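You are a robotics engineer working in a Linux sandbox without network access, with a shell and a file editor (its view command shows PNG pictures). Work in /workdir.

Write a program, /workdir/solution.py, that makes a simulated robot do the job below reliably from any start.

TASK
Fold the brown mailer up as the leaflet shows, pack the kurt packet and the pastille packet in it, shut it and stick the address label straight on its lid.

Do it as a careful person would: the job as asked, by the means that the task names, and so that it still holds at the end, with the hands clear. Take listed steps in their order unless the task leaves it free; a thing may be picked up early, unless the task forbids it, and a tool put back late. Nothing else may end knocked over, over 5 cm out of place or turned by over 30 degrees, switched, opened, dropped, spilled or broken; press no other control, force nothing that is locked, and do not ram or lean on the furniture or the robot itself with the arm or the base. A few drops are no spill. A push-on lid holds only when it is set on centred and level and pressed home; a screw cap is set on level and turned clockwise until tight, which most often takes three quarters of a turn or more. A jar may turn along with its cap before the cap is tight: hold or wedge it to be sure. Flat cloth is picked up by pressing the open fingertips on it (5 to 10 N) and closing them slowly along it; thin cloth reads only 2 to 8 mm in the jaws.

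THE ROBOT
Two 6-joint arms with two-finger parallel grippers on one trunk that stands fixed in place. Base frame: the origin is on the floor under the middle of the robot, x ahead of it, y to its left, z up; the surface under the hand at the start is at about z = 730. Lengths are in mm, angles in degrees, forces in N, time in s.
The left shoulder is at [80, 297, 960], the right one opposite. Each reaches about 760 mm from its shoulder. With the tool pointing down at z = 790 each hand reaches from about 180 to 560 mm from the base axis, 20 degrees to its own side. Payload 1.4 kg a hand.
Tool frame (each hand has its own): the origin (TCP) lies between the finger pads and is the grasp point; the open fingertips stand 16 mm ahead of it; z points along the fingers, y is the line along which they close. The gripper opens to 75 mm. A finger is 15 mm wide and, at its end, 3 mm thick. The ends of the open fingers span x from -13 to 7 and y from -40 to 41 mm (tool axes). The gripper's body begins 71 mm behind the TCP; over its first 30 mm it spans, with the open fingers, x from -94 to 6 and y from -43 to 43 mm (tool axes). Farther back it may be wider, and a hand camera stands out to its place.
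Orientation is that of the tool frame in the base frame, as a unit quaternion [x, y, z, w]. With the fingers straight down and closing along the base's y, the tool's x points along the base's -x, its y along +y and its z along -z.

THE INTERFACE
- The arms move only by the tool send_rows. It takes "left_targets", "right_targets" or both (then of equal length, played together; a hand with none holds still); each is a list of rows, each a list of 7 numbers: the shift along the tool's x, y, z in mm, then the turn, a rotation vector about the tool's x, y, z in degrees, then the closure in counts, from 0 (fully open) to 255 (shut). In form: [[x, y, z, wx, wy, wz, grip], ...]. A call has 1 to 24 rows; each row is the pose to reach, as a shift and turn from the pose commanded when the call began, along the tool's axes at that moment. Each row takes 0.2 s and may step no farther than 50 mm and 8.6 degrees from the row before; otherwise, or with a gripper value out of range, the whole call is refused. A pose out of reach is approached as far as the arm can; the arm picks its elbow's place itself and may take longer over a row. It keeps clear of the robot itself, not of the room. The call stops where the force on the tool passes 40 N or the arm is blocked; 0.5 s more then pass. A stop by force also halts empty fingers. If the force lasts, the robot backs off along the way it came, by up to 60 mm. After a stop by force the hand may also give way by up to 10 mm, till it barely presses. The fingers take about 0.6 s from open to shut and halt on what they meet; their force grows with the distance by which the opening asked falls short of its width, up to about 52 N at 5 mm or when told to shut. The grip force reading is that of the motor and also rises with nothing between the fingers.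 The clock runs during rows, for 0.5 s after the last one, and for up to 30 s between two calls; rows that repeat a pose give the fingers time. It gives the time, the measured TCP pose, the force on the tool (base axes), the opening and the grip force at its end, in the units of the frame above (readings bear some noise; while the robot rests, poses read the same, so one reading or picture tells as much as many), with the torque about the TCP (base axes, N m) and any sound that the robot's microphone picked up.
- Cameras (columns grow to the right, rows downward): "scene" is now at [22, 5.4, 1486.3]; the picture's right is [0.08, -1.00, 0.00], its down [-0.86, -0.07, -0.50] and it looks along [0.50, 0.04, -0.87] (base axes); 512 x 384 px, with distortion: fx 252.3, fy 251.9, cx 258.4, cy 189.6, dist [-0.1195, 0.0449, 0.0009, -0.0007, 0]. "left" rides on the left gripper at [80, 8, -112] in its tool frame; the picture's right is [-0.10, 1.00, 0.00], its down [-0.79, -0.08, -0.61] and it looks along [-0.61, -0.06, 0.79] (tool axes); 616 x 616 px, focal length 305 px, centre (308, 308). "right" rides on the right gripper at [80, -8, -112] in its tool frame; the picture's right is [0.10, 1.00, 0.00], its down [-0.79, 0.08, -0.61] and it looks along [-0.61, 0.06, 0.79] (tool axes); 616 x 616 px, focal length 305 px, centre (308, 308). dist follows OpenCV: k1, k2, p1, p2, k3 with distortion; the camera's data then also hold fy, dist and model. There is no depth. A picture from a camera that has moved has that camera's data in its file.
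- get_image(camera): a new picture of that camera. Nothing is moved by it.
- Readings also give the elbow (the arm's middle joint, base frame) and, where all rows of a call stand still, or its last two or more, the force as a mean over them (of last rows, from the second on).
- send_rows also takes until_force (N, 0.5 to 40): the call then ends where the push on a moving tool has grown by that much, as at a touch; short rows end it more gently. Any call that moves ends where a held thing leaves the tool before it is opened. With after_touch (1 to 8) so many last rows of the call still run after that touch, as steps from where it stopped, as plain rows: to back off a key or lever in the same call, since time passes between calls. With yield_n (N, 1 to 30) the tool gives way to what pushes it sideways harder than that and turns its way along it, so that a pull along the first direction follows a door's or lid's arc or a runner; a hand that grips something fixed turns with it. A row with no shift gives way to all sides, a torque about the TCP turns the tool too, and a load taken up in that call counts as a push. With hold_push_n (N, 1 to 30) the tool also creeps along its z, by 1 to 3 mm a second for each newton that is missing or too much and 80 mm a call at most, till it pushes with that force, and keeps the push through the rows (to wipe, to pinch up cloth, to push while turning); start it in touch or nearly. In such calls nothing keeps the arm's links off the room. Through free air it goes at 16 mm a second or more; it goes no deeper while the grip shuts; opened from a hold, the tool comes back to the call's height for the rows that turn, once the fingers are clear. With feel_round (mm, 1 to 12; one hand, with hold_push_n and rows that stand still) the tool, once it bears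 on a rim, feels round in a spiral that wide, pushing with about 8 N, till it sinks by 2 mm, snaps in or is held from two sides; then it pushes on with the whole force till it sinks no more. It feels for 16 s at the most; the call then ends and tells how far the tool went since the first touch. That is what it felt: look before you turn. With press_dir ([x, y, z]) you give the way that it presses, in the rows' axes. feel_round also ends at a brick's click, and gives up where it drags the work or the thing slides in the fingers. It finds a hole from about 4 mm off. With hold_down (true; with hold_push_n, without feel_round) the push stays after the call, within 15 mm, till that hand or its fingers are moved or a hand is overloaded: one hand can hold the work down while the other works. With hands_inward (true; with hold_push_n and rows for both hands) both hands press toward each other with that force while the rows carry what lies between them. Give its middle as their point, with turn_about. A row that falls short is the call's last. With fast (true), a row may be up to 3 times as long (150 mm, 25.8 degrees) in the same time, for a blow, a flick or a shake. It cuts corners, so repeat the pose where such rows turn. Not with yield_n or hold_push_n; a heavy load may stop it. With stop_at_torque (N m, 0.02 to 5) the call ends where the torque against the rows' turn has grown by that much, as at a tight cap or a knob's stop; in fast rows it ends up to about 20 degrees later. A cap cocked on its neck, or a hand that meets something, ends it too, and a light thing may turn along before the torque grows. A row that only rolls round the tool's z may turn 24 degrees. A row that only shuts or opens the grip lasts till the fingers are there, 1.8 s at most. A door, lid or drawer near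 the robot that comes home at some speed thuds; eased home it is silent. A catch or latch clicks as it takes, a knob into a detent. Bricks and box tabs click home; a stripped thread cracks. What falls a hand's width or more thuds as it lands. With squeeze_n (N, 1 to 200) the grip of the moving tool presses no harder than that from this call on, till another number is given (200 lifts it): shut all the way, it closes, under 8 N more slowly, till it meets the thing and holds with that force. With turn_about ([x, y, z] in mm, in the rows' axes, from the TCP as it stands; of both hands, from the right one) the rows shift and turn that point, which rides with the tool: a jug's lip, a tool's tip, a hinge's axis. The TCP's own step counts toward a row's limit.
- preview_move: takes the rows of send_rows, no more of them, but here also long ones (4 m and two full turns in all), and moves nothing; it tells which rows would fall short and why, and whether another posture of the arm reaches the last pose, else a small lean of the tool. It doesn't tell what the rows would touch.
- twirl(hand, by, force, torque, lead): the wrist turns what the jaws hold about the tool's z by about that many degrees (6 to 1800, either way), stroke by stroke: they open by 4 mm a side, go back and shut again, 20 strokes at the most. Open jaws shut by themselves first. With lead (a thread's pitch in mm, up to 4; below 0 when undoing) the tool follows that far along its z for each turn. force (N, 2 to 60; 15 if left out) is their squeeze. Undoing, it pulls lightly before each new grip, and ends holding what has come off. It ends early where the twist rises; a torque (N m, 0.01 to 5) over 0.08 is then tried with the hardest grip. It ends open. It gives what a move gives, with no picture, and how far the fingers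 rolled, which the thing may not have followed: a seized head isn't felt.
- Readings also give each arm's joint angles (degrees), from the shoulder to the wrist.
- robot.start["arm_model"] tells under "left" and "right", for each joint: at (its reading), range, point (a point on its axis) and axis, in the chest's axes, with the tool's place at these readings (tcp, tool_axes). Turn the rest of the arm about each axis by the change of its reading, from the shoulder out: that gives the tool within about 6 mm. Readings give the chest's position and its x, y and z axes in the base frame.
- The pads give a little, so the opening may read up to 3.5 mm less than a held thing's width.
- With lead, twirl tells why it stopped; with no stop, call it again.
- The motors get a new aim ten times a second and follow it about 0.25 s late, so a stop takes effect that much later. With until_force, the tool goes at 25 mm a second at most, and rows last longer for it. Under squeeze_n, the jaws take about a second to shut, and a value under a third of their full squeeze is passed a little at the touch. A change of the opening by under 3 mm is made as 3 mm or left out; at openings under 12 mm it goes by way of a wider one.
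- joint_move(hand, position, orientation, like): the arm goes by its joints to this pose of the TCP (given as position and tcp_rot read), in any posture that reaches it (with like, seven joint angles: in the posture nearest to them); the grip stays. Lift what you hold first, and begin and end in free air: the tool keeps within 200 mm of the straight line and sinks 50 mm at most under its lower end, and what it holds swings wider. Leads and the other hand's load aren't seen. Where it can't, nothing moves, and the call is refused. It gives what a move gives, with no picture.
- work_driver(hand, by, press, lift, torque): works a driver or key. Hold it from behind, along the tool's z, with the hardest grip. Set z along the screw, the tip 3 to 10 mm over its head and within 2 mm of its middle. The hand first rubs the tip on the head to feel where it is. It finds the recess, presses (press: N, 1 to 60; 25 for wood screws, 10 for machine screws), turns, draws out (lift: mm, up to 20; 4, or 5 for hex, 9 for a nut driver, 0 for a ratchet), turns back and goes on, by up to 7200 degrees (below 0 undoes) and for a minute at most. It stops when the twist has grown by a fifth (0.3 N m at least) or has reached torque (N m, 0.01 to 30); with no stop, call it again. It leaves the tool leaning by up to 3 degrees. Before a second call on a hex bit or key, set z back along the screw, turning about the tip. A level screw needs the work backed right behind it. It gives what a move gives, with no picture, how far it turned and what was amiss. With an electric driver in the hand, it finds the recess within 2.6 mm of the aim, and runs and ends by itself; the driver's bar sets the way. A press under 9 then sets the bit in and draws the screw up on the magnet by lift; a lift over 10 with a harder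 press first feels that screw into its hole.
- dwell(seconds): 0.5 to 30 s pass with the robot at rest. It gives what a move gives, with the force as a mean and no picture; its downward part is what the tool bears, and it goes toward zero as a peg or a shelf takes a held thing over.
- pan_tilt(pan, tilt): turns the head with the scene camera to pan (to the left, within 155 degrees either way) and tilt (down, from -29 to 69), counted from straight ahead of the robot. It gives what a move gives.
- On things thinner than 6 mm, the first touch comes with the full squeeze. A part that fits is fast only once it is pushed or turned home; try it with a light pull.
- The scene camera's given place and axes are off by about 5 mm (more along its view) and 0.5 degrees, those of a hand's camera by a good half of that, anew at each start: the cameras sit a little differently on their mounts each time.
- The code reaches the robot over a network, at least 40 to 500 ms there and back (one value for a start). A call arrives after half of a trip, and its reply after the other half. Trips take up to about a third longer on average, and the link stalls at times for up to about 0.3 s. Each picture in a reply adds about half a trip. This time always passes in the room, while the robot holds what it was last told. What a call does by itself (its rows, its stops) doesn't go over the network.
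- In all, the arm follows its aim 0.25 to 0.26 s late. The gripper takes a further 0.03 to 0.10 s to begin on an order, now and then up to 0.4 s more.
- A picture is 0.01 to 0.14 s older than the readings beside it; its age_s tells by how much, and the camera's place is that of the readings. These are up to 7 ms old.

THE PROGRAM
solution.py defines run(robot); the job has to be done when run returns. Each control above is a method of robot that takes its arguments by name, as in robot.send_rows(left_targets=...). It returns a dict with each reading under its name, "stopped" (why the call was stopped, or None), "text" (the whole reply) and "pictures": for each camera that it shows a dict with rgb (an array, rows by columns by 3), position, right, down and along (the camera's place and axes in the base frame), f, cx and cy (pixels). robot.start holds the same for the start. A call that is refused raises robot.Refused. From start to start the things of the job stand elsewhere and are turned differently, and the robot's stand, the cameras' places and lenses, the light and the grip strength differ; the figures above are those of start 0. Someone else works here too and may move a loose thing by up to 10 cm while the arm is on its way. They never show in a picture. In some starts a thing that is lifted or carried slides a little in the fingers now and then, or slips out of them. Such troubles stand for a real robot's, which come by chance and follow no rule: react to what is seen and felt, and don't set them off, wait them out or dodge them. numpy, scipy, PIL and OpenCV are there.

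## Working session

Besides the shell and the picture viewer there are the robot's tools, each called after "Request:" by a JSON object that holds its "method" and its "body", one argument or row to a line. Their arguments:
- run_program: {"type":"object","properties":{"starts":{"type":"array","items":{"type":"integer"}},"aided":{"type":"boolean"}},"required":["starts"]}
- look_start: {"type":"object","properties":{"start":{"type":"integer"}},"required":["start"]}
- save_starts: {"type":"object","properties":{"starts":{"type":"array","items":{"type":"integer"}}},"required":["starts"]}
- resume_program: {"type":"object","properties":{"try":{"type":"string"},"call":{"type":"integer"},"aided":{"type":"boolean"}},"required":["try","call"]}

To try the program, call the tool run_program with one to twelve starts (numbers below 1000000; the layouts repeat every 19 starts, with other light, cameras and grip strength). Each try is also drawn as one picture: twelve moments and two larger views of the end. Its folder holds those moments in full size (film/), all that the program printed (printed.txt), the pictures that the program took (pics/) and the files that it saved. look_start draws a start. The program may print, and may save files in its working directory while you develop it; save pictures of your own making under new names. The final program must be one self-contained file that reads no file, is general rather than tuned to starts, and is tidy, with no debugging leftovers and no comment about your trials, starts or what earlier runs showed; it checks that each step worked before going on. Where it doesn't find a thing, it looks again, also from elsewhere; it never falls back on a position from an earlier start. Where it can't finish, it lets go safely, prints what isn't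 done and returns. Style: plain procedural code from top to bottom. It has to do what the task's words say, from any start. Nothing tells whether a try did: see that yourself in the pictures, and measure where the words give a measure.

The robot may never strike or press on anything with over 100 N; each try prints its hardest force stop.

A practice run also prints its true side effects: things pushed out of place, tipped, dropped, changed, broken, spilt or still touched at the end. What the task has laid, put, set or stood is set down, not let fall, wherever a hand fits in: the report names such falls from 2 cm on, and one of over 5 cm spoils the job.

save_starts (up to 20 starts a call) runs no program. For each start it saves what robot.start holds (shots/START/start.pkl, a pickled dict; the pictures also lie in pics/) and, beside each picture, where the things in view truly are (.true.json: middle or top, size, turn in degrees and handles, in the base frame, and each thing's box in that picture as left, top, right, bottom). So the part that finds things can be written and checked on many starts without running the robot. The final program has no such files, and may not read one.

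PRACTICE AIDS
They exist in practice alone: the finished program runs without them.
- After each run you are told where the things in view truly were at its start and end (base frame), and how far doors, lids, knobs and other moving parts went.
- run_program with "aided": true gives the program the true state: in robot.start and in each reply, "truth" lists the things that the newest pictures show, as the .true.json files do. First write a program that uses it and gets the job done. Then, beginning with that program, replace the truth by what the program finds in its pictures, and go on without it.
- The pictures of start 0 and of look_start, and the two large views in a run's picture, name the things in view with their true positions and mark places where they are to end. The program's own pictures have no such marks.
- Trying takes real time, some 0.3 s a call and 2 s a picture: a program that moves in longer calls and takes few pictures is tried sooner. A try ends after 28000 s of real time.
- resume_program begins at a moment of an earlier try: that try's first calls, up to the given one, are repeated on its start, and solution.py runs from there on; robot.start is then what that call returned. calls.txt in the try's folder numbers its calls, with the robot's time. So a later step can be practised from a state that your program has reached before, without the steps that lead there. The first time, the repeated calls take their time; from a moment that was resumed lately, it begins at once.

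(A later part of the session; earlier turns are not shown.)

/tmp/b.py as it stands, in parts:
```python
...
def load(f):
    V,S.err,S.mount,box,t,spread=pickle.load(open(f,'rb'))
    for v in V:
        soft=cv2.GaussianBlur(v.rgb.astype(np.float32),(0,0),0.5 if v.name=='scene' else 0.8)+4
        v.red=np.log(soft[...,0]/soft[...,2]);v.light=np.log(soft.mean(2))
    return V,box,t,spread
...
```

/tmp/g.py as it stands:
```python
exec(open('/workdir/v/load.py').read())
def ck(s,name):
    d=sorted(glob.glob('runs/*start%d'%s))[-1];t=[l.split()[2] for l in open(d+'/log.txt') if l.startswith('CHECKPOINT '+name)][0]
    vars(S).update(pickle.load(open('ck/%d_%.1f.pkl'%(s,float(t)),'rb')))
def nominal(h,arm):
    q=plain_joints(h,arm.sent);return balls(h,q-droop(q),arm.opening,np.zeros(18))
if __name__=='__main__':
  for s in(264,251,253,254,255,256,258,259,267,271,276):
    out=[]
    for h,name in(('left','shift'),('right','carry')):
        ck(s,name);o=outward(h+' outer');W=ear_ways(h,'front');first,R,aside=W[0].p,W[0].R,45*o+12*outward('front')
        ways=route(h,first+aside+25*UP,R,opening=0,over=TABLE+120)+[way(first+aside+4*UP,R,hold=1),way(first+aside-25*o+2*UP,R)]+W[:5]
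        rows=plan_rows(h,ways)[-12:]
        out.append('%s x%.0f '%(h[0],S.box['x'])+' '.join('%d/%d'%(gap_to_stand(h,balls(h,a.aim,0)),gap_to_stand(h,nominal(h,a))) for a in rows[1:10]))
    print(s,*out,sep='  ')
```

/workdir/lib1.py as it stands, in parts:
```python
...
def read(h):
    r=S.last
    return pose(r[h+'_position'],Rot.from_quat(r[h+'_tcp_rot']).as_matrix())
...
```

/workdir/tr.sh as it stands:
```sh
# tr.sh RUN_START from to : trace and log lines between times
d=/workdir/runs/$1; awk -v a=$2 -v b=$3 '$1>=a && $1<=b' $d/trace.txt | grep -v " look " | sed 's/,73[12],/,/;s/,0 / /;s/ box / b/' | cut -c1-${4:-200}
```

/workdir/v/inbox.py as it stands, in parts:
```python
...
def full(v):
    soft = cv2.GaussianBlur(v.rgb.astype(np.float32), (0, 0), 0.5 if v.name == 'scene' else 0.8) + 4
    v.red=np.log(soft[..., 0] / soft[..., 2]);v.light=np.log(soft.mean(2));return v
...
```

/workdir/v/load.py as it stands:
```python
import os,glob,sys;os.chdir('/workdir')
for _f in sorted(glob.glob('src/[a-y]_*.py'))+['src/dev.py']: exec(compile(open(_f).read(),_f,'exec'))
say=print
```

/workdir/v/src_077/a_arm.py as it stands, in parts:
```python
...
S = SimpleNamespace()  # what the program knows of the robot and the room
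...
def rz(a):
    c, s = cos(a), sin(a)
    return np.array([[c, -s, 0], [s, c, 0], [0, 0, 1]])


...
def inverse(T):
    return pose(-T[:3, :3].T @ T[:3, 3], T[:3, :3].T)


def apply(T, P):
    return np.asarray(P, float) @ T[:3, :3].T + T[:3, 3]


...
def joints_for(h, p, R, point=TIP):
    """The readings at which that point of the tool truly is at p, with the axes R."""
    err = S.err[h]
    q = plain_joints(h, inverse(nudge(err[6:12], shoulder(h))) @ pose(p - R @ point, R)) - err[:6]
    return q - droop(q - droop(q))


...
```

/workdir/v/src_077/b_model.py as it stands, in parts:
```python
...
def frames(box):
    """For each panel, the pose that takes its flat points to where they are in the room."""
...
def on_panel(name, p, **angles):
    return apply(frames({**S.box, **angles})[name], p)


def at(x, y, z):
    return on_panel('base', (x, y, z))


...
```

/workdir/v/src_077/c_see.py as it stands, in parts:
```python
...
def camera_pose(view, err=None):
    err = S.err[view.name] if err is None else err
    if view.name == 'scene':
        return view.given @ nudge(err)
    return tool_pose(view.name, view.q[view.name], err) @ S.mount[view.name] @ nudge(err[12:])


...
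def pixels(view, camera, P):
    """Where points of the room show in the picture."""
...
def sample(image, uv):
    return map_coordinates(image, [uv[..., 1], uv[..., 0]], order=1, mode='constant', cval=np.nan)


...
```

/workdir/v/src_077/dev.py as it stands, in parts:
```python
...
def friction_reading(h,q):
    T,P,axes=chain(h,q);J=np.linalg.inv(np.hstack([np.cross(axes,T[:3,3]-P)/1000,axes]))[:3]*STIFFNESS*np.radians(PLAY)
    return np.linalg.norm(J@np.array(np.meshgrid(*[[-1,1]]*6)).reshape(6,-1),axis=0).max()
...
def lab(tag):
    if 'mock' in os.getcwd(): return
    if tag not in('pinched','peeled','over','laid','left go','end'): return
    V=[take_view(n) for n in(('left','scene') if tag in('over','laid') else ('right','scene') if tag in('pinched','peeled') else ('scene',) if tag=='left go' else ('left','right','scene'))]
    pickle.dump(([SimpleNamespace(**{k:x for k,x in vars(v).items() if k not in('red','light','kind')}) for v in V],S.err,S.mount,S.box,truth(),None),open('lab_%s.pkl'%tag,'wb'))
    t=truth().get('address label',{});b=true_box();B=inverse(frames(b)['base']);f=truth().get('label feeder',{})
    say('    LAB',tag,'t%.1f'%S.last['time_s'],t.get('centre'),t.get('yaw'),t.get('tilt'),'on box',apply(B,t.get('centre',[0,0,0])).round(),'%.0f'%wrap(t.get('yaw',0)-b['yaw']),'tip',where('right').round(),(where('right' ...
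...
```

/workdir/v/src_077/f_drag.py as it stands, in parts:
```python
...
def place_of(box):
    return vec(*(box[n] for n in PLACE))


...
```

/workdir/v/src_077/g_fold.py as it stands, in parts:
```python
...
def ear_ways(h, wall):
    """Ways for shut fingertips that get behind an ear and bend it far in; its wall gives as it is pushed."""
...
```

```bash
cd /workdir; for s in 333 325; do echo "== $s"; awk '/CHECKPOINT sideL/{f=1} f' runs/077_start$s/log.txt | grep -v "beyond reach" | cut -c1-190 | head -48; done
```

```text
== 333
CHECKPOINT sideL 359.6
    {feR85, F68, iL1, oR35, beR83, feL86, oL40, B38}
  ends 14.0 2.574260608285954
     ends l t374.6 o39.4 t1.0 i0.0 F92.1 B38.9 tab x200.4 z87.1 tip [-65 -62  42] tilt -23 w3.1 g11 boxtilt 0 z 0.0 -763 -11.0
  eased off -0.05000000000000071 1.7570795946124917
     off l t393.4 o41.5 t1.0 i1.0 F90.1 B86.9 tab x196.4 z91.6 tip [-97 -65 100] tilt -23 w29.7 g0 boxtilt 1 z 1.0 2.0 -763
    held t393.4 r aim[92 12 42] off[ 1 -1 -1] w2 box [ 0 -1  3] -1 B87 F90
     roll l t404.6 o89.6 t19.3 i110.0 F88.0 B88.0 tab x47.1 z31.4 tip [-89  26  48] tilt 1 w30.8 g43 boxtilt 1 z -763 -763 0.0
  FAILED the left hand missed its grip
  LOOK 14 t411 share 0.90 x 445(441) y 73(73) yaw -90(-90) left outer 46(50) left top 51(25) left inner 52(58) front 68(68) back 47(47)
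  FAILED lock
  ends 13.0 3.1618545667716944
     ends l t427.3 o49.2 t24.8 i57.6 F90.7 B47.0 tab x99.3 z103.3 tip [-64 -63  43] tilt -23 w3.3 g13 boxtilt 0 z 0.0 -763 -7.0
  eased off -0.05000000000000071 0.46737081880701226
     off l t446.1 o47.2 t23.7 i55.7 F78.1 B86.0 tab x105.6 z105.2 tip [-100  -66  100] tilt -23 w29.7 g0 boxtilt 0 z 0.0 1.0 -8.0
    held t446.1 r aim[92 12 41] off[ 3 -2 -2] w2 box [2 1 2] 0 B86 F78 iL56 oL47 tL24
     roll l t455.9 o83.6 t32.4 i59.2 F88.0 B88.0 tab x39.1 z75.7 tip [-104   33   68] tilt 8 w0.0 g34 boxtilt 1 z -763 -763 0.0
  FAILED the left hand missed its grip
  LOOK 15 t462 share 0.87 x 476(472) y 71(71) yaw -100(-100) left outer 48(50) left top 42(25) left inner 43(58) front 64(65) back 47(47)
  FAILED lock
  LOOK 16 t478 share 0.79 x 450(447) y 65(65) yaw -90(-90) front 67(67) back 45(45)
  ends 5.0 1.5260398993756326
     ends l t492.2 o49.4 t24.7 i57.4 F92.1 B45.5 tab x99.2 z103.5 tip [-63 -61  43] tilt -23 w3.3 g9 boxtilt 0 z 0.0 -763 -7.0
  eased off -0.05000000000000071 -0.2741944382115662
     off l t511.0 o47.5 t24.0 i56.1 F67.4 B85.4 tab x104.4 z104.7 tip [-99 -57 100] tilt -23 w29.7 g0 boxtilt 0 z -763 0.0 -8.0
    held t511.0 r aim[92 12 40] off[ 2 -3 -3] w3 box [-1  0  2] 0 B85 iL56 oL48 tL24
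     roll l t520.8 o91.4 t29.6 i58.7 F88.0 B88.0 tab x29.8 z70.8 tip [-94  44  69] tilt 7 w0.0 g38 boxtilt 0 z -763 -763 0.0
  FAILED the left hand missed its grip
  LOOK 17 t527 share 0.86 x 468(464) y 65(66) yaw -99(-99) left outer 49(52) left top 41(25) left inner 43(57) front 61(66) back 47(47)
  FAILED lock
  LOOK 18 t542 share 0.80 x 440(437) y 63(63) yaw -90(-90) front 67(67) back 45(45)
  ends 5.0 0.427765645618706
     ends l t556.6 o50.0 t24.5 i57.0 F92.2 B45.1 tab x98.6 z103.9 tip [-63 -62  42] tilt -23 w3.3 g9 boxtilt 0 z 0.0 -763 -7.0
  eased off -0.05000000000000071 0.9380712832062272
     off l t575.4 o48.1 t23.6 i55.8 F67.3 B86.0 tab x103.9 z105.3 tip [-97 -55 101] tilt -23 w29.9 g0 boxtilt 0 z -763 1.0 -8.0
    held t575.4 r aim[92 12 39] off[ 0 -3 -2] w2 box [-1  1  2] -0 B86 iL56 oL48 tL24
     roll l t585.2 o90.5 t27.5 i58.5 F88.0 B88.0 tab x31.2 z74.5 tip [-97  46  69] tilt 6 w0.0 g39 boxtilt 1 z -763 -763 0.0
  FAILED the left hand missed its grip
  LOOK 19 t592 share 0.88 x 460(456) y 63(63) yaw -99(-99) left outer 49(52) left top 42(24) left inner 42(58) front 64(65) back 47(47)
  FAILED lock
  ends 6.0 -0.38456417284714917
     ends l t607.5 o50.3 t24.4 i57.6 F91.4 B46.7 tab x97.7 z103.5 tip [-62 -63  42] tilt -23 w3.3 g8 boxtilt 0 z 0.0 -763 -7.0
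  eased off -0.05000000000000071 1.5890183132889888
     off l t626.5 o48.1 t23.1 i55.7 F87.8 B85.1 tab x104.5 z105.6 tip [-98 -64 100] tilt -23 w29.7 g0 boxtilt 1 z 0.0 2.0 -7.0
    held t626.5 r aim[92 12 38] off[ 0 -1 -1] w2 box [-1  1  3] -1 B85 F88 iL56 oL48 tL23
     roll l t636.3 o85.5 t26.2 i58.8 F88.0 B88.0 tab x38.1 z81.3 tip [-103   46   69] tilt 7 w0.0 g34 boxtilt 1 z -763 -763 0.0
  FAILED the left hand missed its grip
  LOOK 20 t643 share 0.90 x 477(472) y 61(61) yaw -107(-107) left outer 46(52) left top 60(24) left inner 24(58) front 63(65) back 47(47)
== 325
CHECKPOINT sideL 395.8
    {feR86, F68, oR37, beR86, feL86, oL38, B39}
  ends 7.0 0.7809334255350677
     ends l t411.8 o37.8 t0.5 i0.0 F92.1 B39.9 tab x203.1 z83.7 tip [-68 -67  42] tilt -23 w3.1 g13 boxtilt 0 z 0.0 -763 -12.0
  eased off -0.05000000000000071 2.0922151908421256
     off l t431.2 o37.8 t0.5 i0.6 F67.7 B87.8 tab x202.7 z84.2 tip [-101  -66   99] tilt -24 w29.7 g0 boxtilt 0 z -763 1.0 -12.0
    held t431.2 r aim[92 12 39] off[ 2 -3 -1] w2 box [7 1 2] -3 B88 oL38
  WEAK roll
  FAILED forced
  LOOK 17 t444 share 0.77 x 426(424) y -23(-29) yaw -83(-84) left outer 52(50) left top 10(15) left inner 2(1) front 64(64) back 48(48)
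  FAILED lock
  FAILED the right hand missed its grip
  LOOK 18 t463 share 0.46 x 441(442) y -46(-57) yaw -86(-87) left outer 34(14) left top 2(14) left inner -0(0) front 68(68) back 44(44)
  LOOK 19 t471 share 0.71 x 439(442) y -46(-57) yaw -86(-87) left outer 34(34) left top 5(5) left inner -2(-2) front 62(62) back 45(45)
  search [438.  -53.5 -85.3] 0.33875338753387535
  search [437.1 -52.9 -86.1] 0.6124661246612466
  search [437.9 -51.  -85.9] 0.7454545454545455
  FAILED lock
  LOOK 20 t487 share 0.65 x 440(444) y -3(-9) yaw -91(-91) front 67(67) back 44(44)
  ends 9.0 0.9627546844997141
     ends l t502.4 o1.1 t5.3 i-2.1 F92.1 B87.8 tab x231.3 z8.3 tip [-70 -68  41] tilt -24 w3.1 g13 boxtilt 0 z 0.0 0.0 -31.0
  eased off -0.05000000000000071 1.646312559180501
     off l t521.5 o2.3 t5.3 i-2.1 F90.5 B87.1 tab x231.1 z11.1 tip [-106  -65   99] tilt -23 w29.7 g0 boxtilt 0 z 0.0 1.0 -30.0
    held t521.5 r aim[92 12 39] off[ 3 -2 -1] w2 box [9 2 2] -1 B87 F90 oL2
     roll l t532.8 o12.0 t13.8 i0.4 F88.0 B88.0 tab x222.9 z45.6 tip [-102   10    9] tilt 0 w2.1 g53 boxtilt 3 z -763 -763 -24.0
  FAILED the left hand missed its grip
  LOOK 21 t539 share 0.71 x 450(450) y -6(-12) yaw -93(-93) left outer 16(13) left top 16(14) left inner -1(0) front 57(67) back 47(47)
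  FAILED lock
  ends 9.0 -0.5990273022894144
     ends l t556.0 o1.5 t16.5 i-1.2 F91.6 B87.0 tab x228.4 z23.6 tip [-69 -68  42] tilt -24 w3.1 g9 boxtilt 0 z 0.0 0.0 -31.0
  eased off -0.05000000000000071 2.281574290778053
     off l t575.0 o3.9 t16.5 i-1.2 F88.1 B86.3 tab x227.4 z29.0 tip [-105  -69  100] tilt -24 w29.7 g0 boxtilt 1 z 0.0 2.0 -29.0
    held t575.0 r aim[92 12 39] off[ 3 -2  0] w2 box [10  3  3] -2 B86 F88 oL4
     roll l t586.2 o13.8 t13.4 i-1.2 F67.3 B88.0 tab x222.5 z47.5 tip [-90  -3   7] tilt 4 w2.1 g52 boxtilt 2 z 0.0 -763 -24.0
  FAILED the left hand missed its grip
  LOOK 22 t593 share 0.80 x 465(465) y 4(-3) yaw -100(-101) left outer 13(14) left top 16(13) left inner -2(0) front 61(66) back 48(48)
  FAILED lock
  LOOK 23 t608 share 0.69 x 441(443) y 2(-4) yaw -90(-91) front 67(67) back 45(45)
  ends 8.0 -0.7696848006862638
     ends l t623.5 o1.0 t15.7 i-1.7 F92.3 B89.1 tab x229.0 z21.0 tip [-68 -66  42] tilt -24 w3.1 g12 boxtilt 0 z 0.0 0.0 -31.0
  eased off -0.05000000000000071 1.3303124343997297
     off l t643.4 o11.9 t15.7 i-1.7 F67.4 B88.8 tab x223.0 z45.4 tip [-102  -66  100] tilt -24 w29.7 g0 boxtilt 1 z -2.0 1.0 -25.0
    held t643.4 r aim[92 12 38] off[ 2 -3 -1] w2 box [8 3 3] -2 B89 F67 oL12
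     roll l t654.7 o59.8 t134.6 i-68.5 F88.0 B88.0 tab x86.0 z105.5 tip [-118   28   53] tilt 4 w25.2 g47 boxtilt 3 z -763 -763 -5.0
  FAILED the left hand missed its grip
  LOOK 24 t661 share 0.66 x 440(438) y -10(-17) yaw -84(-85) left outer 45(45) left top 45(72) left inner 69(-30) front 66(58) back 47(47)
  FAILED lock
  ends 15.0 -5.320988327562418
```

```bash
cd /workdir; cat > /tmp/l2.py <<'E'
exec(open('/workdir/v/load.py').read())
from PIL import Image
ims=[]
for s in (316,315,310,284,308,323,324,326,330,338):
    L=open('runs/077_start%d/log.txt'%s).read()
    V,S.err,S.mount,S.box,tr,_=pickle.load(open('runs/077_start%d/lab_over.pkl'%s,'rb'))
    v=V[0];soft=cv2.GaussianBlur(v.rgb.astype(np.float32),(0,0),.8)+4;v.red=np.log(soft[...,0]/soft[...,2])
    free=int(re.findall(r'  free \S+ \S+ (\d+)',L)[-1])
    g=lambda tag:[float(x) for x in re.findall(r'LAB %s .*?on box \[([^\]]*)\]'%tag,L)[-1].split()]
    tb=[float(x) for x in re.findall(r'LAB over .*lid\S+ \[([^\]]*)\]',L)[-1].split()]
    out=[]
    for xs in (range(-75,-19,5),range(-40,41,5)):
      ys=np.arange(44,86,.5);P=np.array([[at(x,y,65) for x in xs] for y in ys])
      red=np.median(sample(v.red,pixels(v,camera_pose(v),P)),axis=1);b,t=np.median(red[:12]),np.median(red[-12:])
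      out+=[ys[0]+.5*(red>(b+t)/2).sum()-64,round(float(b-t),2)]
    print(s,free,'edge',out,'box err',(rz(S.box['yaw']).T@np.r_[np.array(tb[:2])-place_of(S.box)[:2],0])[:2].round(1),'over',g('over'),'laid',g('laid'),'end',g('end'))
    ims.append(cv2.resize(v.rgb[100:450,130:480],(300,300)))
Image.fromarray(np.vstack([np.hstack(ims[:5]),np.hstack(ims[5:])])).save('/tmp/lab.png')
E
python3 /tmp/l2.py; for s in 316 315 310 284 308 323 324 326 330 338; do echo "== $s $(awk '/CHECKPOINT wings/{f=1} /CHECKPOINT shut/{f=0} f' runs/077_start$s/log.txt | grep -E "most|  left t|square|LOOK.*tuck|lifted|FAILED" | sed -E 's/.*most ([0-9]+).*/m\1/; s/.*left t[0-9.]+ B[0-9.]+ lid([-0-9]+)[.0-9]* tuck([-0-9]+).*/[\1,\2]/; s/.*square.*/sq/; s/.*LOOK.*lid ([-0-9]+)\(.*tuck ([-0-9]+)\(.*/(\1,\2)/; s/.*lifted.*/lift/' | tr '\n' ' ')"; done
```

```text
316 84 edge [np.float64(2.0), 0.5, np.float64(1.5), 0.49] box err [-0.  0.] over [-4.0, -24.0, 125.0] laid [4.0, -5.0, 72.0] end [5.0, -8.0, 64.0]
315 82 edge [np.float64(-0.5), 0.52, np.float64(-1.0), 0.53] box err [ 0. -0.] over [-1.0, -24.0, 122.0] laid [-2.0, -2.0, 76.0] end [-2.0, -11.0, 64.0]
310 91 edge [np.float64(0.5), 0.44, np.float64(0.0), 0.43] box err [0. 0.] over [-3.0, -12.0, 123.0] laid [3.0, 2.0, 72.0] end [3.0, 0.0, 64.0]
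284 94 edge [np.float64(0.5), 0.47, np.float64(-0.5), 0.47] box err [ 0. -0.] over [4.0, -9.0, 117.0] laid [9.0, -4.0, 73.0] end [8.0, -6.0, 64.0]
308 76 edge [np.float64(-0.5), 0.57, np.float64(-1.0), 0.58] box err [-0. -0.] over [-5.0, -27.0, 129.0] laid [1.0, -0.0, 73.0] end [2.0, -3.0, 64.0]
323 92 edge [np.float64(0.5), 0.46, np.float64(0.0), 0.47] box err [-0. -0.] over [-5.0, -11.0, 121.0] laid [-1.0, -1.0, 72.0] end [-1.0, -5.0, 64.0]
324 88 edge [np.float64(0.5), 0.46, np.float64(0.0), 0.46] box err [-0.  0.] over [-0.0, -19.0, 123.0] laid [2.0, -6.0, 72.0] end [3.0, -7.0, 64.0]
326 92 edge [np.float64(-1.5), 0.54, np.float64(-1.5), 0.51] box err [-0. -0.] over [-12.0, -13.0, 122.0] laid [-7.0, -2.0, 72.0] end [-8.0, -6.0, 64.0]
330 78 edge [np.float64(-0.5), 0.5, np.float64(-1.0), 0.49] box err [-0. -0.] over [-11.0, -16.0, 130.0] laid [-6.0, 7.0, 74.0] end [-6.0, 4.0, 64.0]
338 84 edge [np.float64(1.0), 0.5, np.float64(0.5), 0.5] box err [-0.  0.] over [-4.0, -20.0, 125.0] laid [-0.0, -3.0, 72.0] end [0.0, -6.0, 64.0]
== 316 sq m62 [45,24] (47,27) [41,52] (44,50) [77,99] (79,98) (108,74) 
== 315 sq m60 [45,24] (47,27) [42,52] (44,49) [74,101] (75,100) (87,100) 
== 310 m52 [45,17] (48,20) sq [41,54] (43,52) [78,99] (80,97) (108,89) 
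== 284 sq m66   FAILED an arm met something (46,20) [45,51] (47,48) [78,99] (80,95) (95,82) 
== 308 sq m70 [44,27] (46,31) [48,50] (50,48) [76,100] (78,96) (86,96) 
== 323 sq m62 [45,25] (47,29) [42,54] (44,53) [77,99] (79,96) (87,96) 
== 324 sq [61,1] (61,4) sq m64 [45,23] (48,22) [45,51] (46,50) [77,99] (79,97) (108,89) 
== 326 sq m70 [44,29] (46,34) [47,50] (50,48) [77,99] (78,95) (87,95) 
== 330 sq m58 [45,21] (48,24) [40,55] (43,53) [72,101] (74,99) (92,106) 
== 338 sq m68 [43,28] (46,30) [44,50] (47,49) [76,99] (78,97) (87,97) 
```

View /tmp/lab.png

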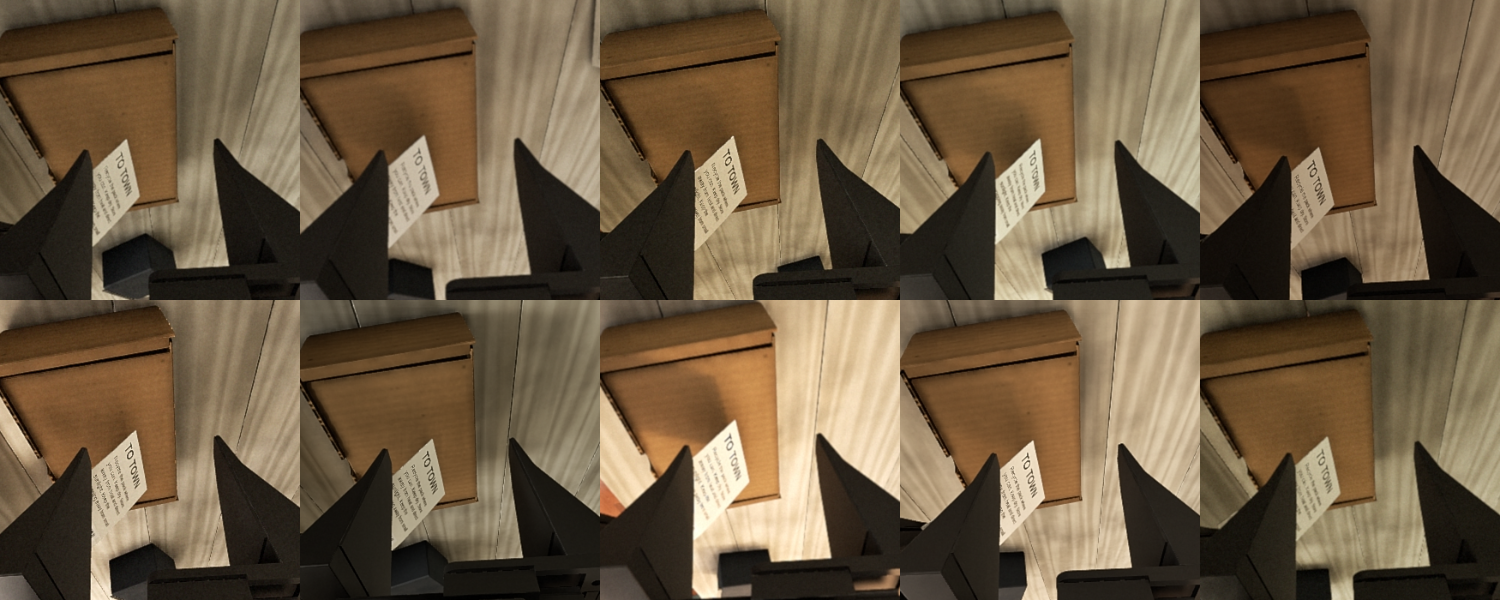

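```bash
cd /workdir; cat > /tmp/l3.py <<'E'
exec(open('/workdir/v/load.py').read())
from PIL import Image
import sys
ims=[]
for d in sys.argv[1:]:
    try: V,S.err,S.mount,S.box,tr,_=pickle.load(open('runs/%s/lab_end.pkl'%d,'rb'))
    except FileNotFoundError: continue
    v=V[-1];soft=v.rgb.astype(np.float32)+4;red=np.log(soft[...,0]/soft[...,2])
    xs,ys=np.arange(-115,115.1,.5),np.arange(85,-85.1,-.5);P=on_panel('base',np.stack([*np.meshgrid(xs,ys),np.full((len(ys),len(xs)),65.)],-1).reshape(-1,3)).reshape(len(ys),len(xs),3)
    uv=pixels(v,camera_pose(v),P);R=sample(red,uv);im=np.stack([sample(soft[...,k],uv) for k in range(3)],-1).clip(0,255).astype(np.uint8)
    b=np.median(R[abs(ys)<40][:,(abs(xs)>60)&(abs(xs)<78)]);p=np.median(R[abs(ys)<30][:,abs(xs)<20]);t=np.median(R[ys>76])
    m=(R<(b+p)/2)&(abs(ys)<63)[:,None]&(abs(xs)<70)[None]
    n,l,st,c=cv2.connectedComponentsWithStats(m.astype(np.uint8));k=l[len(ys)//2,len(xs)//2] or 1+st[1:,4].argmax()
    (cx,cy),(w,h),a=cv2.minAreaRect(np.argwhere(l==k)[:,::-1].astype(np.float32))
    col=np.median(R[:,(abs(xs)>55)&(abs(xs)<78)],axis=1);back=ys[np.argmax(col>(b+t)/2)]
    row=np.median(R[(ys>30)&(ys<55)],axis=0);on=xs[row>(b+t)/2]
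    print(d,'label x %.1f y %.1f (lid middle 1.7) size %.0fx%.0f yaw %.1f'%(xs[0]+cx/2-(on[0]+on[-1])/2,ys[0]-cy/2-(back-64),w/2,h/2,(a+45)%90-45))
    ims.append(cv2.resize(im,(300,222)))
ims+=[0*ims[0]]*(-len(ims)%5)
Image.fromarray(np.vstack([np.hstack(ims[i:i+5]) for i in range(0,len(ims),5)])).save('/tmp/lab.png')
E
python3 /tmp/l3.py $(cd runs; ls -d 077_* 076_*)
```

```text
076_start279 label x 8.6 y 8.8 (lid middle 1.7) size 80x107 yaw 0.5
076_start283 label x -3.0 y 7.8 (lid middle 1.7) size 106x78 yaw 0.0
076_start284 label x 2.1 y 4.7 (lid middle 1.7) size 80x108 yaw 2.3
076_start285 label x -2.0 y 8.0 (lid middle 1.7) size 107x79 yaw 0.0
076_start295 label x 3.5 y 8.9 (lid middle 1.7) size 108x82 yaw -0.6
076_start308 label x -0.4 y -3.9 (lid middle 1.7) size 107x79 yaw -0.7
076_start311 label x -0.8 y -4.2 (lid middle 1.7) size 78x106 yaw 0.0
076_start312 label x 1.2 y 9.5 (lid middle 1.7) size 105x82 yaw 0.0
076_start313 label x 1.3 y 4.2 (lid middle 1.7) size 110x81 yaw -0.6
077_start284 label x 6.4 y -8.5 (lid middle 1.7) size 80x109 yaw 4.0
077_start308 label x 3.0 y 1.5 (lid middle 1.7) size 107x80 yaw 0.0
077_start310 label x 2.3 y -3.9 (lid middle 1.7) size 107x79 yaw -1.1
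077_start315 label x -3.8 y -8.7 (lid middle 1.7) size 109x81 yaw -2.8
077_start316 label x 5.5 y -5.2 (lid middle 1.7) size 80x108 yaw 0.0
077_start323 label x 2.0 y -4.5 (lid middle 1.7) size 107x79 yaw -0.4
077_start324 label x 1.2 y -5.4 (lid middle 1.7) size 108x80 yaw -1.1
077_start326 label x -6.5 y -3.1 (lid middle 1.7) size 110x81 yaw -0.7
077_start330 label x 0.5 y -0.5 (lid middle 1.7) size 106x79 yaw 0.0
077_start338 label x -1.5 y -4.3 (lid middle 1.7) size 80x108 yaw 0.4
```

View /tmp/lab.png

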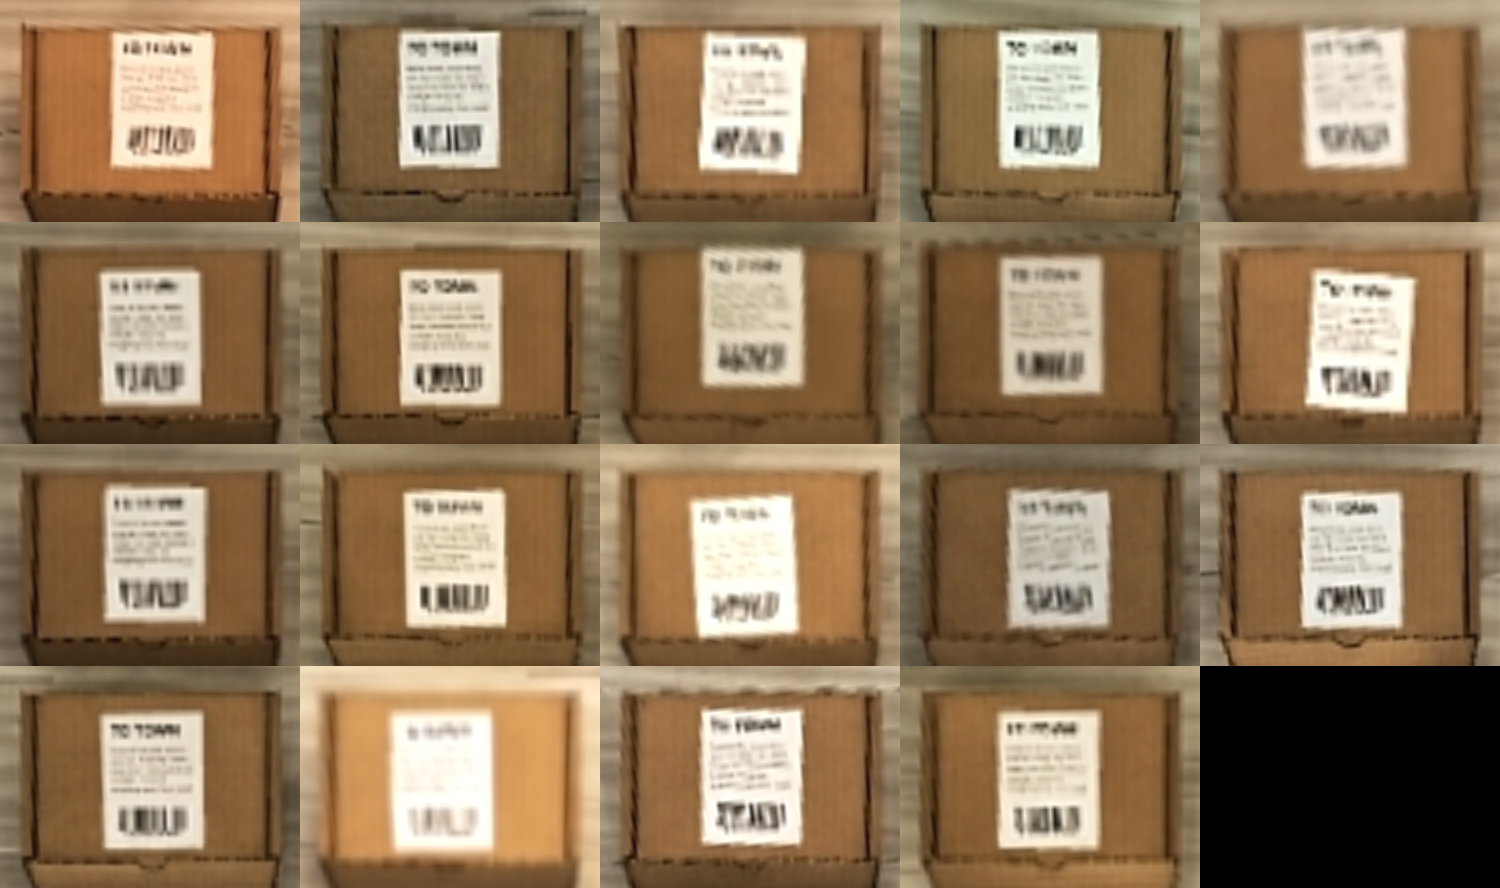

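```bash
cd /workdir; for s in 323 326 330; do echo "== $s"; grep -a "stopped in row 6" runs/077_start$s/log.txt | cut -c1-420; done; sh tr.sh 077_start323 258 312 170; echo; sh tr.sh 077_start330 228 244 170; grep -n "281\.\|292\." runs/077_start323/calls.txt | cut -c1-200
```

```text
== 323
  TEXT 281.5 ['stopped in row 6 (right hand): the force on the tool passed its limit at 40 N (the readings are from after the stop); the commanded pose is now the measured one']
  TEXT 292.6 ['stopped in row 6 (left hand): the force on the tool passed its limit at 40 N (the readings are from after the stop); the commanded pose is now the measured one']
== 326
  TEXT 289.6 ['stopped in row 6 (right hand): the force on the tool passed its limit at 40 N (the readings are from after the stop); the commanded pose is now the measured one']
  TEXT 301.1 ['stopped in row 6 (left hand): the force on the tool passed its limit at 40 N (the readings are from after the stop); the commanded pose is now the measured one']
== 330
  TEXT 240.4 ['stopped in row 6 (right hand): the force on the tool passed its limit at 40 N (the readings are from after the stop); the commanded pose is now the measured one']
  TEXT 312.9 ['stopped in row 6 (left hand): the force on the tool passed its limit at 40 N (the readings are from after the stop); the commanded pose is now the measured one']
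259.1 take_front R 54,-63,48 o-5,7,6 f5,-7,2 w2 b444,79,735,-89,2 B38 F91 feR87 oL0 oR36
261.5 slide_to R 53,-64,44 o-5,9,2 f-5,6,-2 w2 b443,-27,-88 F92 feR88
263.5 slide_to R 94,-76,97 o0,3,1 f-1,-1,-4 w50 b443,-27,-88 F68 feR86
266.1 slide_to L -194,-30,149 o1,1,-1 f2,8,1 w50 R 205,-43,150 o0,1 f-1,-8,-1 w50 b443,-27,-88,0 
270.6 fold_ears L -165,-122,33 o-1,-6,-5 f2,1,3 w0 R -15,-18,24 o-1,-10,-3 f0,1,2 w0 b443,-27,-88 
277.2 fold_ears L -127,-36,101 o2,5,3 f2,-1,-3 w0 R -20,-13,4 o-6,-4,-1 f-1,1,18 w0 b443,-28,-88 F52 feL86 feR85
279.9 fold_ears L -166,110,36 o-2,-5,1 f1,1,2 w0 b443,-28,-88 
281.5 fold_ears STOP L -133,110,14 o0,0 f0,-13,4 w0 b443,-29,-88,0 B42 beL1
284.1 recover L -198,111,117 o-4,4,-13 f1,0,-4 w19 R 19,-22,127 o-4,1,-3 f-1,-2,-3 w19 b442,-30,-88 
290.9 fold_ears L -159,109,36 o5,-4,1 f-1,1,3 w0 R -12,-18,23 o2,-9,-4 f-1,1,3 w0 b442,-30,-88 
292.6 fold_ears STOP L -125,102,4 o0,0 f0,-12,2 w0 R -14,-11,4 o0,0,0 f1,0,2 w0 b442,-30,-87,0 B45 beL7
295.4 recover L -185,109,123 o2,3,-7 f1,-1,-4 w19 R 26,-20,133 o-2,2,3 f-2,-1,-3 w19 b440,-33,-86 B46 beL1
301.8 fold_ears L -161,106,33 o2,-6,-2 f0,1,2 w0 R -11,-19,23 o3,-9,-4 f0,2,3 w0 b440,-33,-86 
308.4 fold_ears L -125,54,110 o3,1,2 f1,-1,-4 w0 R -17,-11,5 o-2,-3,-1 f2,2,18 w0 b439,-34,-86 B32 beL82
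310.0 fold_ears R -20,5,118 o-5,14,12 f1,0,-1 w0 b439,-34,-86 
312.0 fold_ears L -200,-31,153 o-1,-3,3 f2,7 w0 R 203,-32,151 o3,-2,1 f-2,-11,-2 w0 b439,-34,-86,0 

229.2 fold_ears R 164,-126,35 o2,-6,-2 f0,2,3 w0 L 13,-20,24 o-1,-11,-3 f0,1,3 w0 b440,68,-89 
236.0 fold_ears R 129,-45,101 o-2,3,3 f-1,-2,-4 w0 L 19,-16,4 o1,-3,-1 f-1,0,18 w0 b443,72,-89 F51 feR86
238.7 fold_ears R 169,107,35 o0,-1 f-1,1,2 w0 b443,72,-89,0 
240.4 fold_ears STOP R 141,93,8 o0,0 f2,-14,3 w0 b443,75,-88,0 beR7
243.2 recover L -15,-22,131 o2,0,1 f1,-1,-4 w20 R 208,95,122 o-1,2,-8 f-1,0,-4 w20 b438,83,-88 B46 beR1
166:166 281.5 s send_rows
175:175 292.6 s send_rows
```

```bash
cd /workdir; sed -n 81,84p src/dev.py | cut -c1-400; sed -n 109,120p src/dev.py | cut -c1-300; cat > /tmp/b3.py <<'E'
exec(open('/tmp/g.py').read().split("if __name__")[0])
for s in (323,326,330,316,284,315,310,308,324,338):
  for h,name in(('left','shift'),('right','carry')):
    ck(s,name);S.box['back']=min(S.box['back'],46);W=ear_ways(h,'back')
    Q=[joints_for(h,w.p,w.R) for w in W[:6]]
    print(s,h[0],'x%d y%d yaw%d B%d'%(*place_of(S.box),S.box['back']),'q3',[round(q[2]) for q in Q],'fr',[round(friction_reading(h,q)) for q in Q],'q',Q[1].round(),apply(inverse(frames(S.box)['base']),np.array([w.p for w in W[:3]])).round().astype(int).tolist() if s==323 else '')
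E
python3 /tmp/b3.py
```

```text
def friction_reading(h,q):
    T,P,axes=chain(h,q);J=np.linalg.inv(np.hstack([np.cross(axes,T[:3,3]-P)/1000,axes]))[:3]*STIFFNESS*np.radians(PLAY)
    return np.linalg.norm(J@np.array(np.meshgrid(*[[-1,1]]*6)).reshape(6,-1),axis=0).max()
    def fly(routes): graze(routes,'fly');_fly(routes)
    def go(ways,**o):
        if not o.get('fast'): graze(ways,'move',4,6)
        for h,W in ways.items():
            rows=plan_rows(h,W if isinstance(W,list) else [W]);w=max((friction_reading(h,a.aim),i) for i,a in enumerate(rows))
            f=sys._getframe(1)
            while f.f_code.co_name in('move','go','fly'): f=f.f_back
            if w[0]>24: say('  GRAZE friction t%.0f'%S.last['time_s'],'fly' if o.get('fast') else 'move',h,round(w[0]),rows[w[1]].aim.round(),f.f_code.co_name)
        r=_go(ways,**o);g=gap_between(*[balls(h,S.arm[h].aim,S.arm[h].opening) for h in SIDE])
        if g<15: say('  GRAZE arms t%.0f'%S.last['time_s'],round(g),*[rel(h).round() for h in SIDE])
        return r

323 l x444 y-30 yaw-88 B38 q3 [59, 61, 64, 69, 74, 78] fr [25, 24, 22, 21, 19, 18] q [ 8. 69. 61. 35. 48. 20.] [[-121, 99, 10], [-127, 94, 10], [-131, 89, 11]]
323 r x434 y61 yaw-89 B42 q3 [63, 66, 69, 74, 78, 83] fr [23, 21, 20, 19, 18, 17] q [13. 66. 66. 26. 49. 16.] [[120, 99, 10], [127, 94, 10], [131, 88, 12]]
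326 l x441 y-30 yaw-88 B39 q3 [68, 70, 72, 76, 81, 85] fr [21, 20, 19, 19, 18, 17] q [ 9. 65. 70. 28. 49. 19.] 
326 r x435 y41 yaw-89 B44 q3 [58, 61, 64, 69, 74, 79] fr [25, 24, 22, 21, 19, 18] q [10. 69. 61. 35. 46. 17.] 
330 l x438 y-28 yaw-88 B39 q3 [59, 62, 65, 69, 74, 79] fr [24, 23, 22, 21, 19, 18] q [ 6. 69. 62. 36. 45. 16.] 
330 r x435 y60 yaw-89 B44 q3 [62, 65, 68, 73, 78, 82] fr [23, 22, 21, 19, 18, 17] q [12. 67. 65. 26. 46. 23.] 
316 l x440 y-5 yaw-89 B40 q3 [60, 63, 66, 70, 75, 80] fr [24, 23, 22, 20, 19, 18] q [ 4. 68. 63. 38. 44. 12.] 
316 r x442 y97 yaw-89 B43 q3 [54, 58, 61, 66, 71, 76] fr [27, 25, 23, 21, 20, 19] q [16. 71. 58. 31. 49. 27.] 
284 l x439 y-33 yaw-92 B40 q3 [46, 49, 53, 59, 65, 70] fr [34, 31, 28, 25, 22, 20] q [ 8. 74. 49. 44. 44. 15.] 
284 r x441 y42 yaw-89 B43 q3 [52, 55, 59, 64, 69, 75] fr [29, 27, 25, 22, 21, 19] q [ 9. 72. 55. 38. 47. 20.] 
315 l x438 y-29 yaw-88 B42 q3 [58, 61, 64, 69, 74, 78] fr [25, 24, 22, 21, 19, 18] q [ 9. 69. 61. 37. 47. 15.] 
315 r x432 y42 yaw-89 B42 q3 [67, 69, 72, 76, 81, 85] fr [21, 21, 20, 19, 18, 17] q [10. 65. 69. 28. 47. 17.] 
310 l x438 y-25 yaw-88 B40 q3 [62, 65, 68, 72, 77, 81] fr [23, 22, 21, 20, 18, 17] q [ 8. 67. 65. 33. 48. 18.] 
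310 r x435 y44 yaw-89 B44 q3 [62, 64, 68, 72, 77, 82] fr [23, 22, 21, 20, 18, 17] q [ 9. 67. 64. 31. 45. 19.] 
308 l x435 y-26 yaw-88 B41 q3 [62, 65, 68, 72, 77, 82] fr [23, 22, 21, 20, 18, 17] q [ 7. 67. 65. 35. 46. 18.] 
308 r x438 y44 yaw-89 B45 q3 [51, 55, 59, 64, 70, 75] fr [29, 27, 25, 22, 20, 19] q [11. 72. 55. 40. 50. 18.] 
324 l x440 y-17 yaw-89 B40 q3 [61, 63, 66, 71, 76, 81] fr [24, 23, 22, 20, 19, 18] q [ 6. 68. 63. 35. 45. 16.] 
324 r x438 y93 yaw-89 B44 q3 [51, 55, 59, 64, 70, 74] fr [30, 27, 25, 22, 20, 19] q [15. 72. 55. 34. 49. 29.] 
338 l x443 y-29 yaw-88 B46 q3 [57, 60, 64, 69, 74, 79] fr [26, 24, 22, 21, 19, 18] q [ 9. 70. 60. 36. 48. 14.] 
338 r x440 y32 yaw-89 B46 q3 [58, 61, 64, 69, 74, 80] fr [25, 24, 22, 21, 19, 18] q [ 8. 69. 61. 36. 46. 13.] 
```

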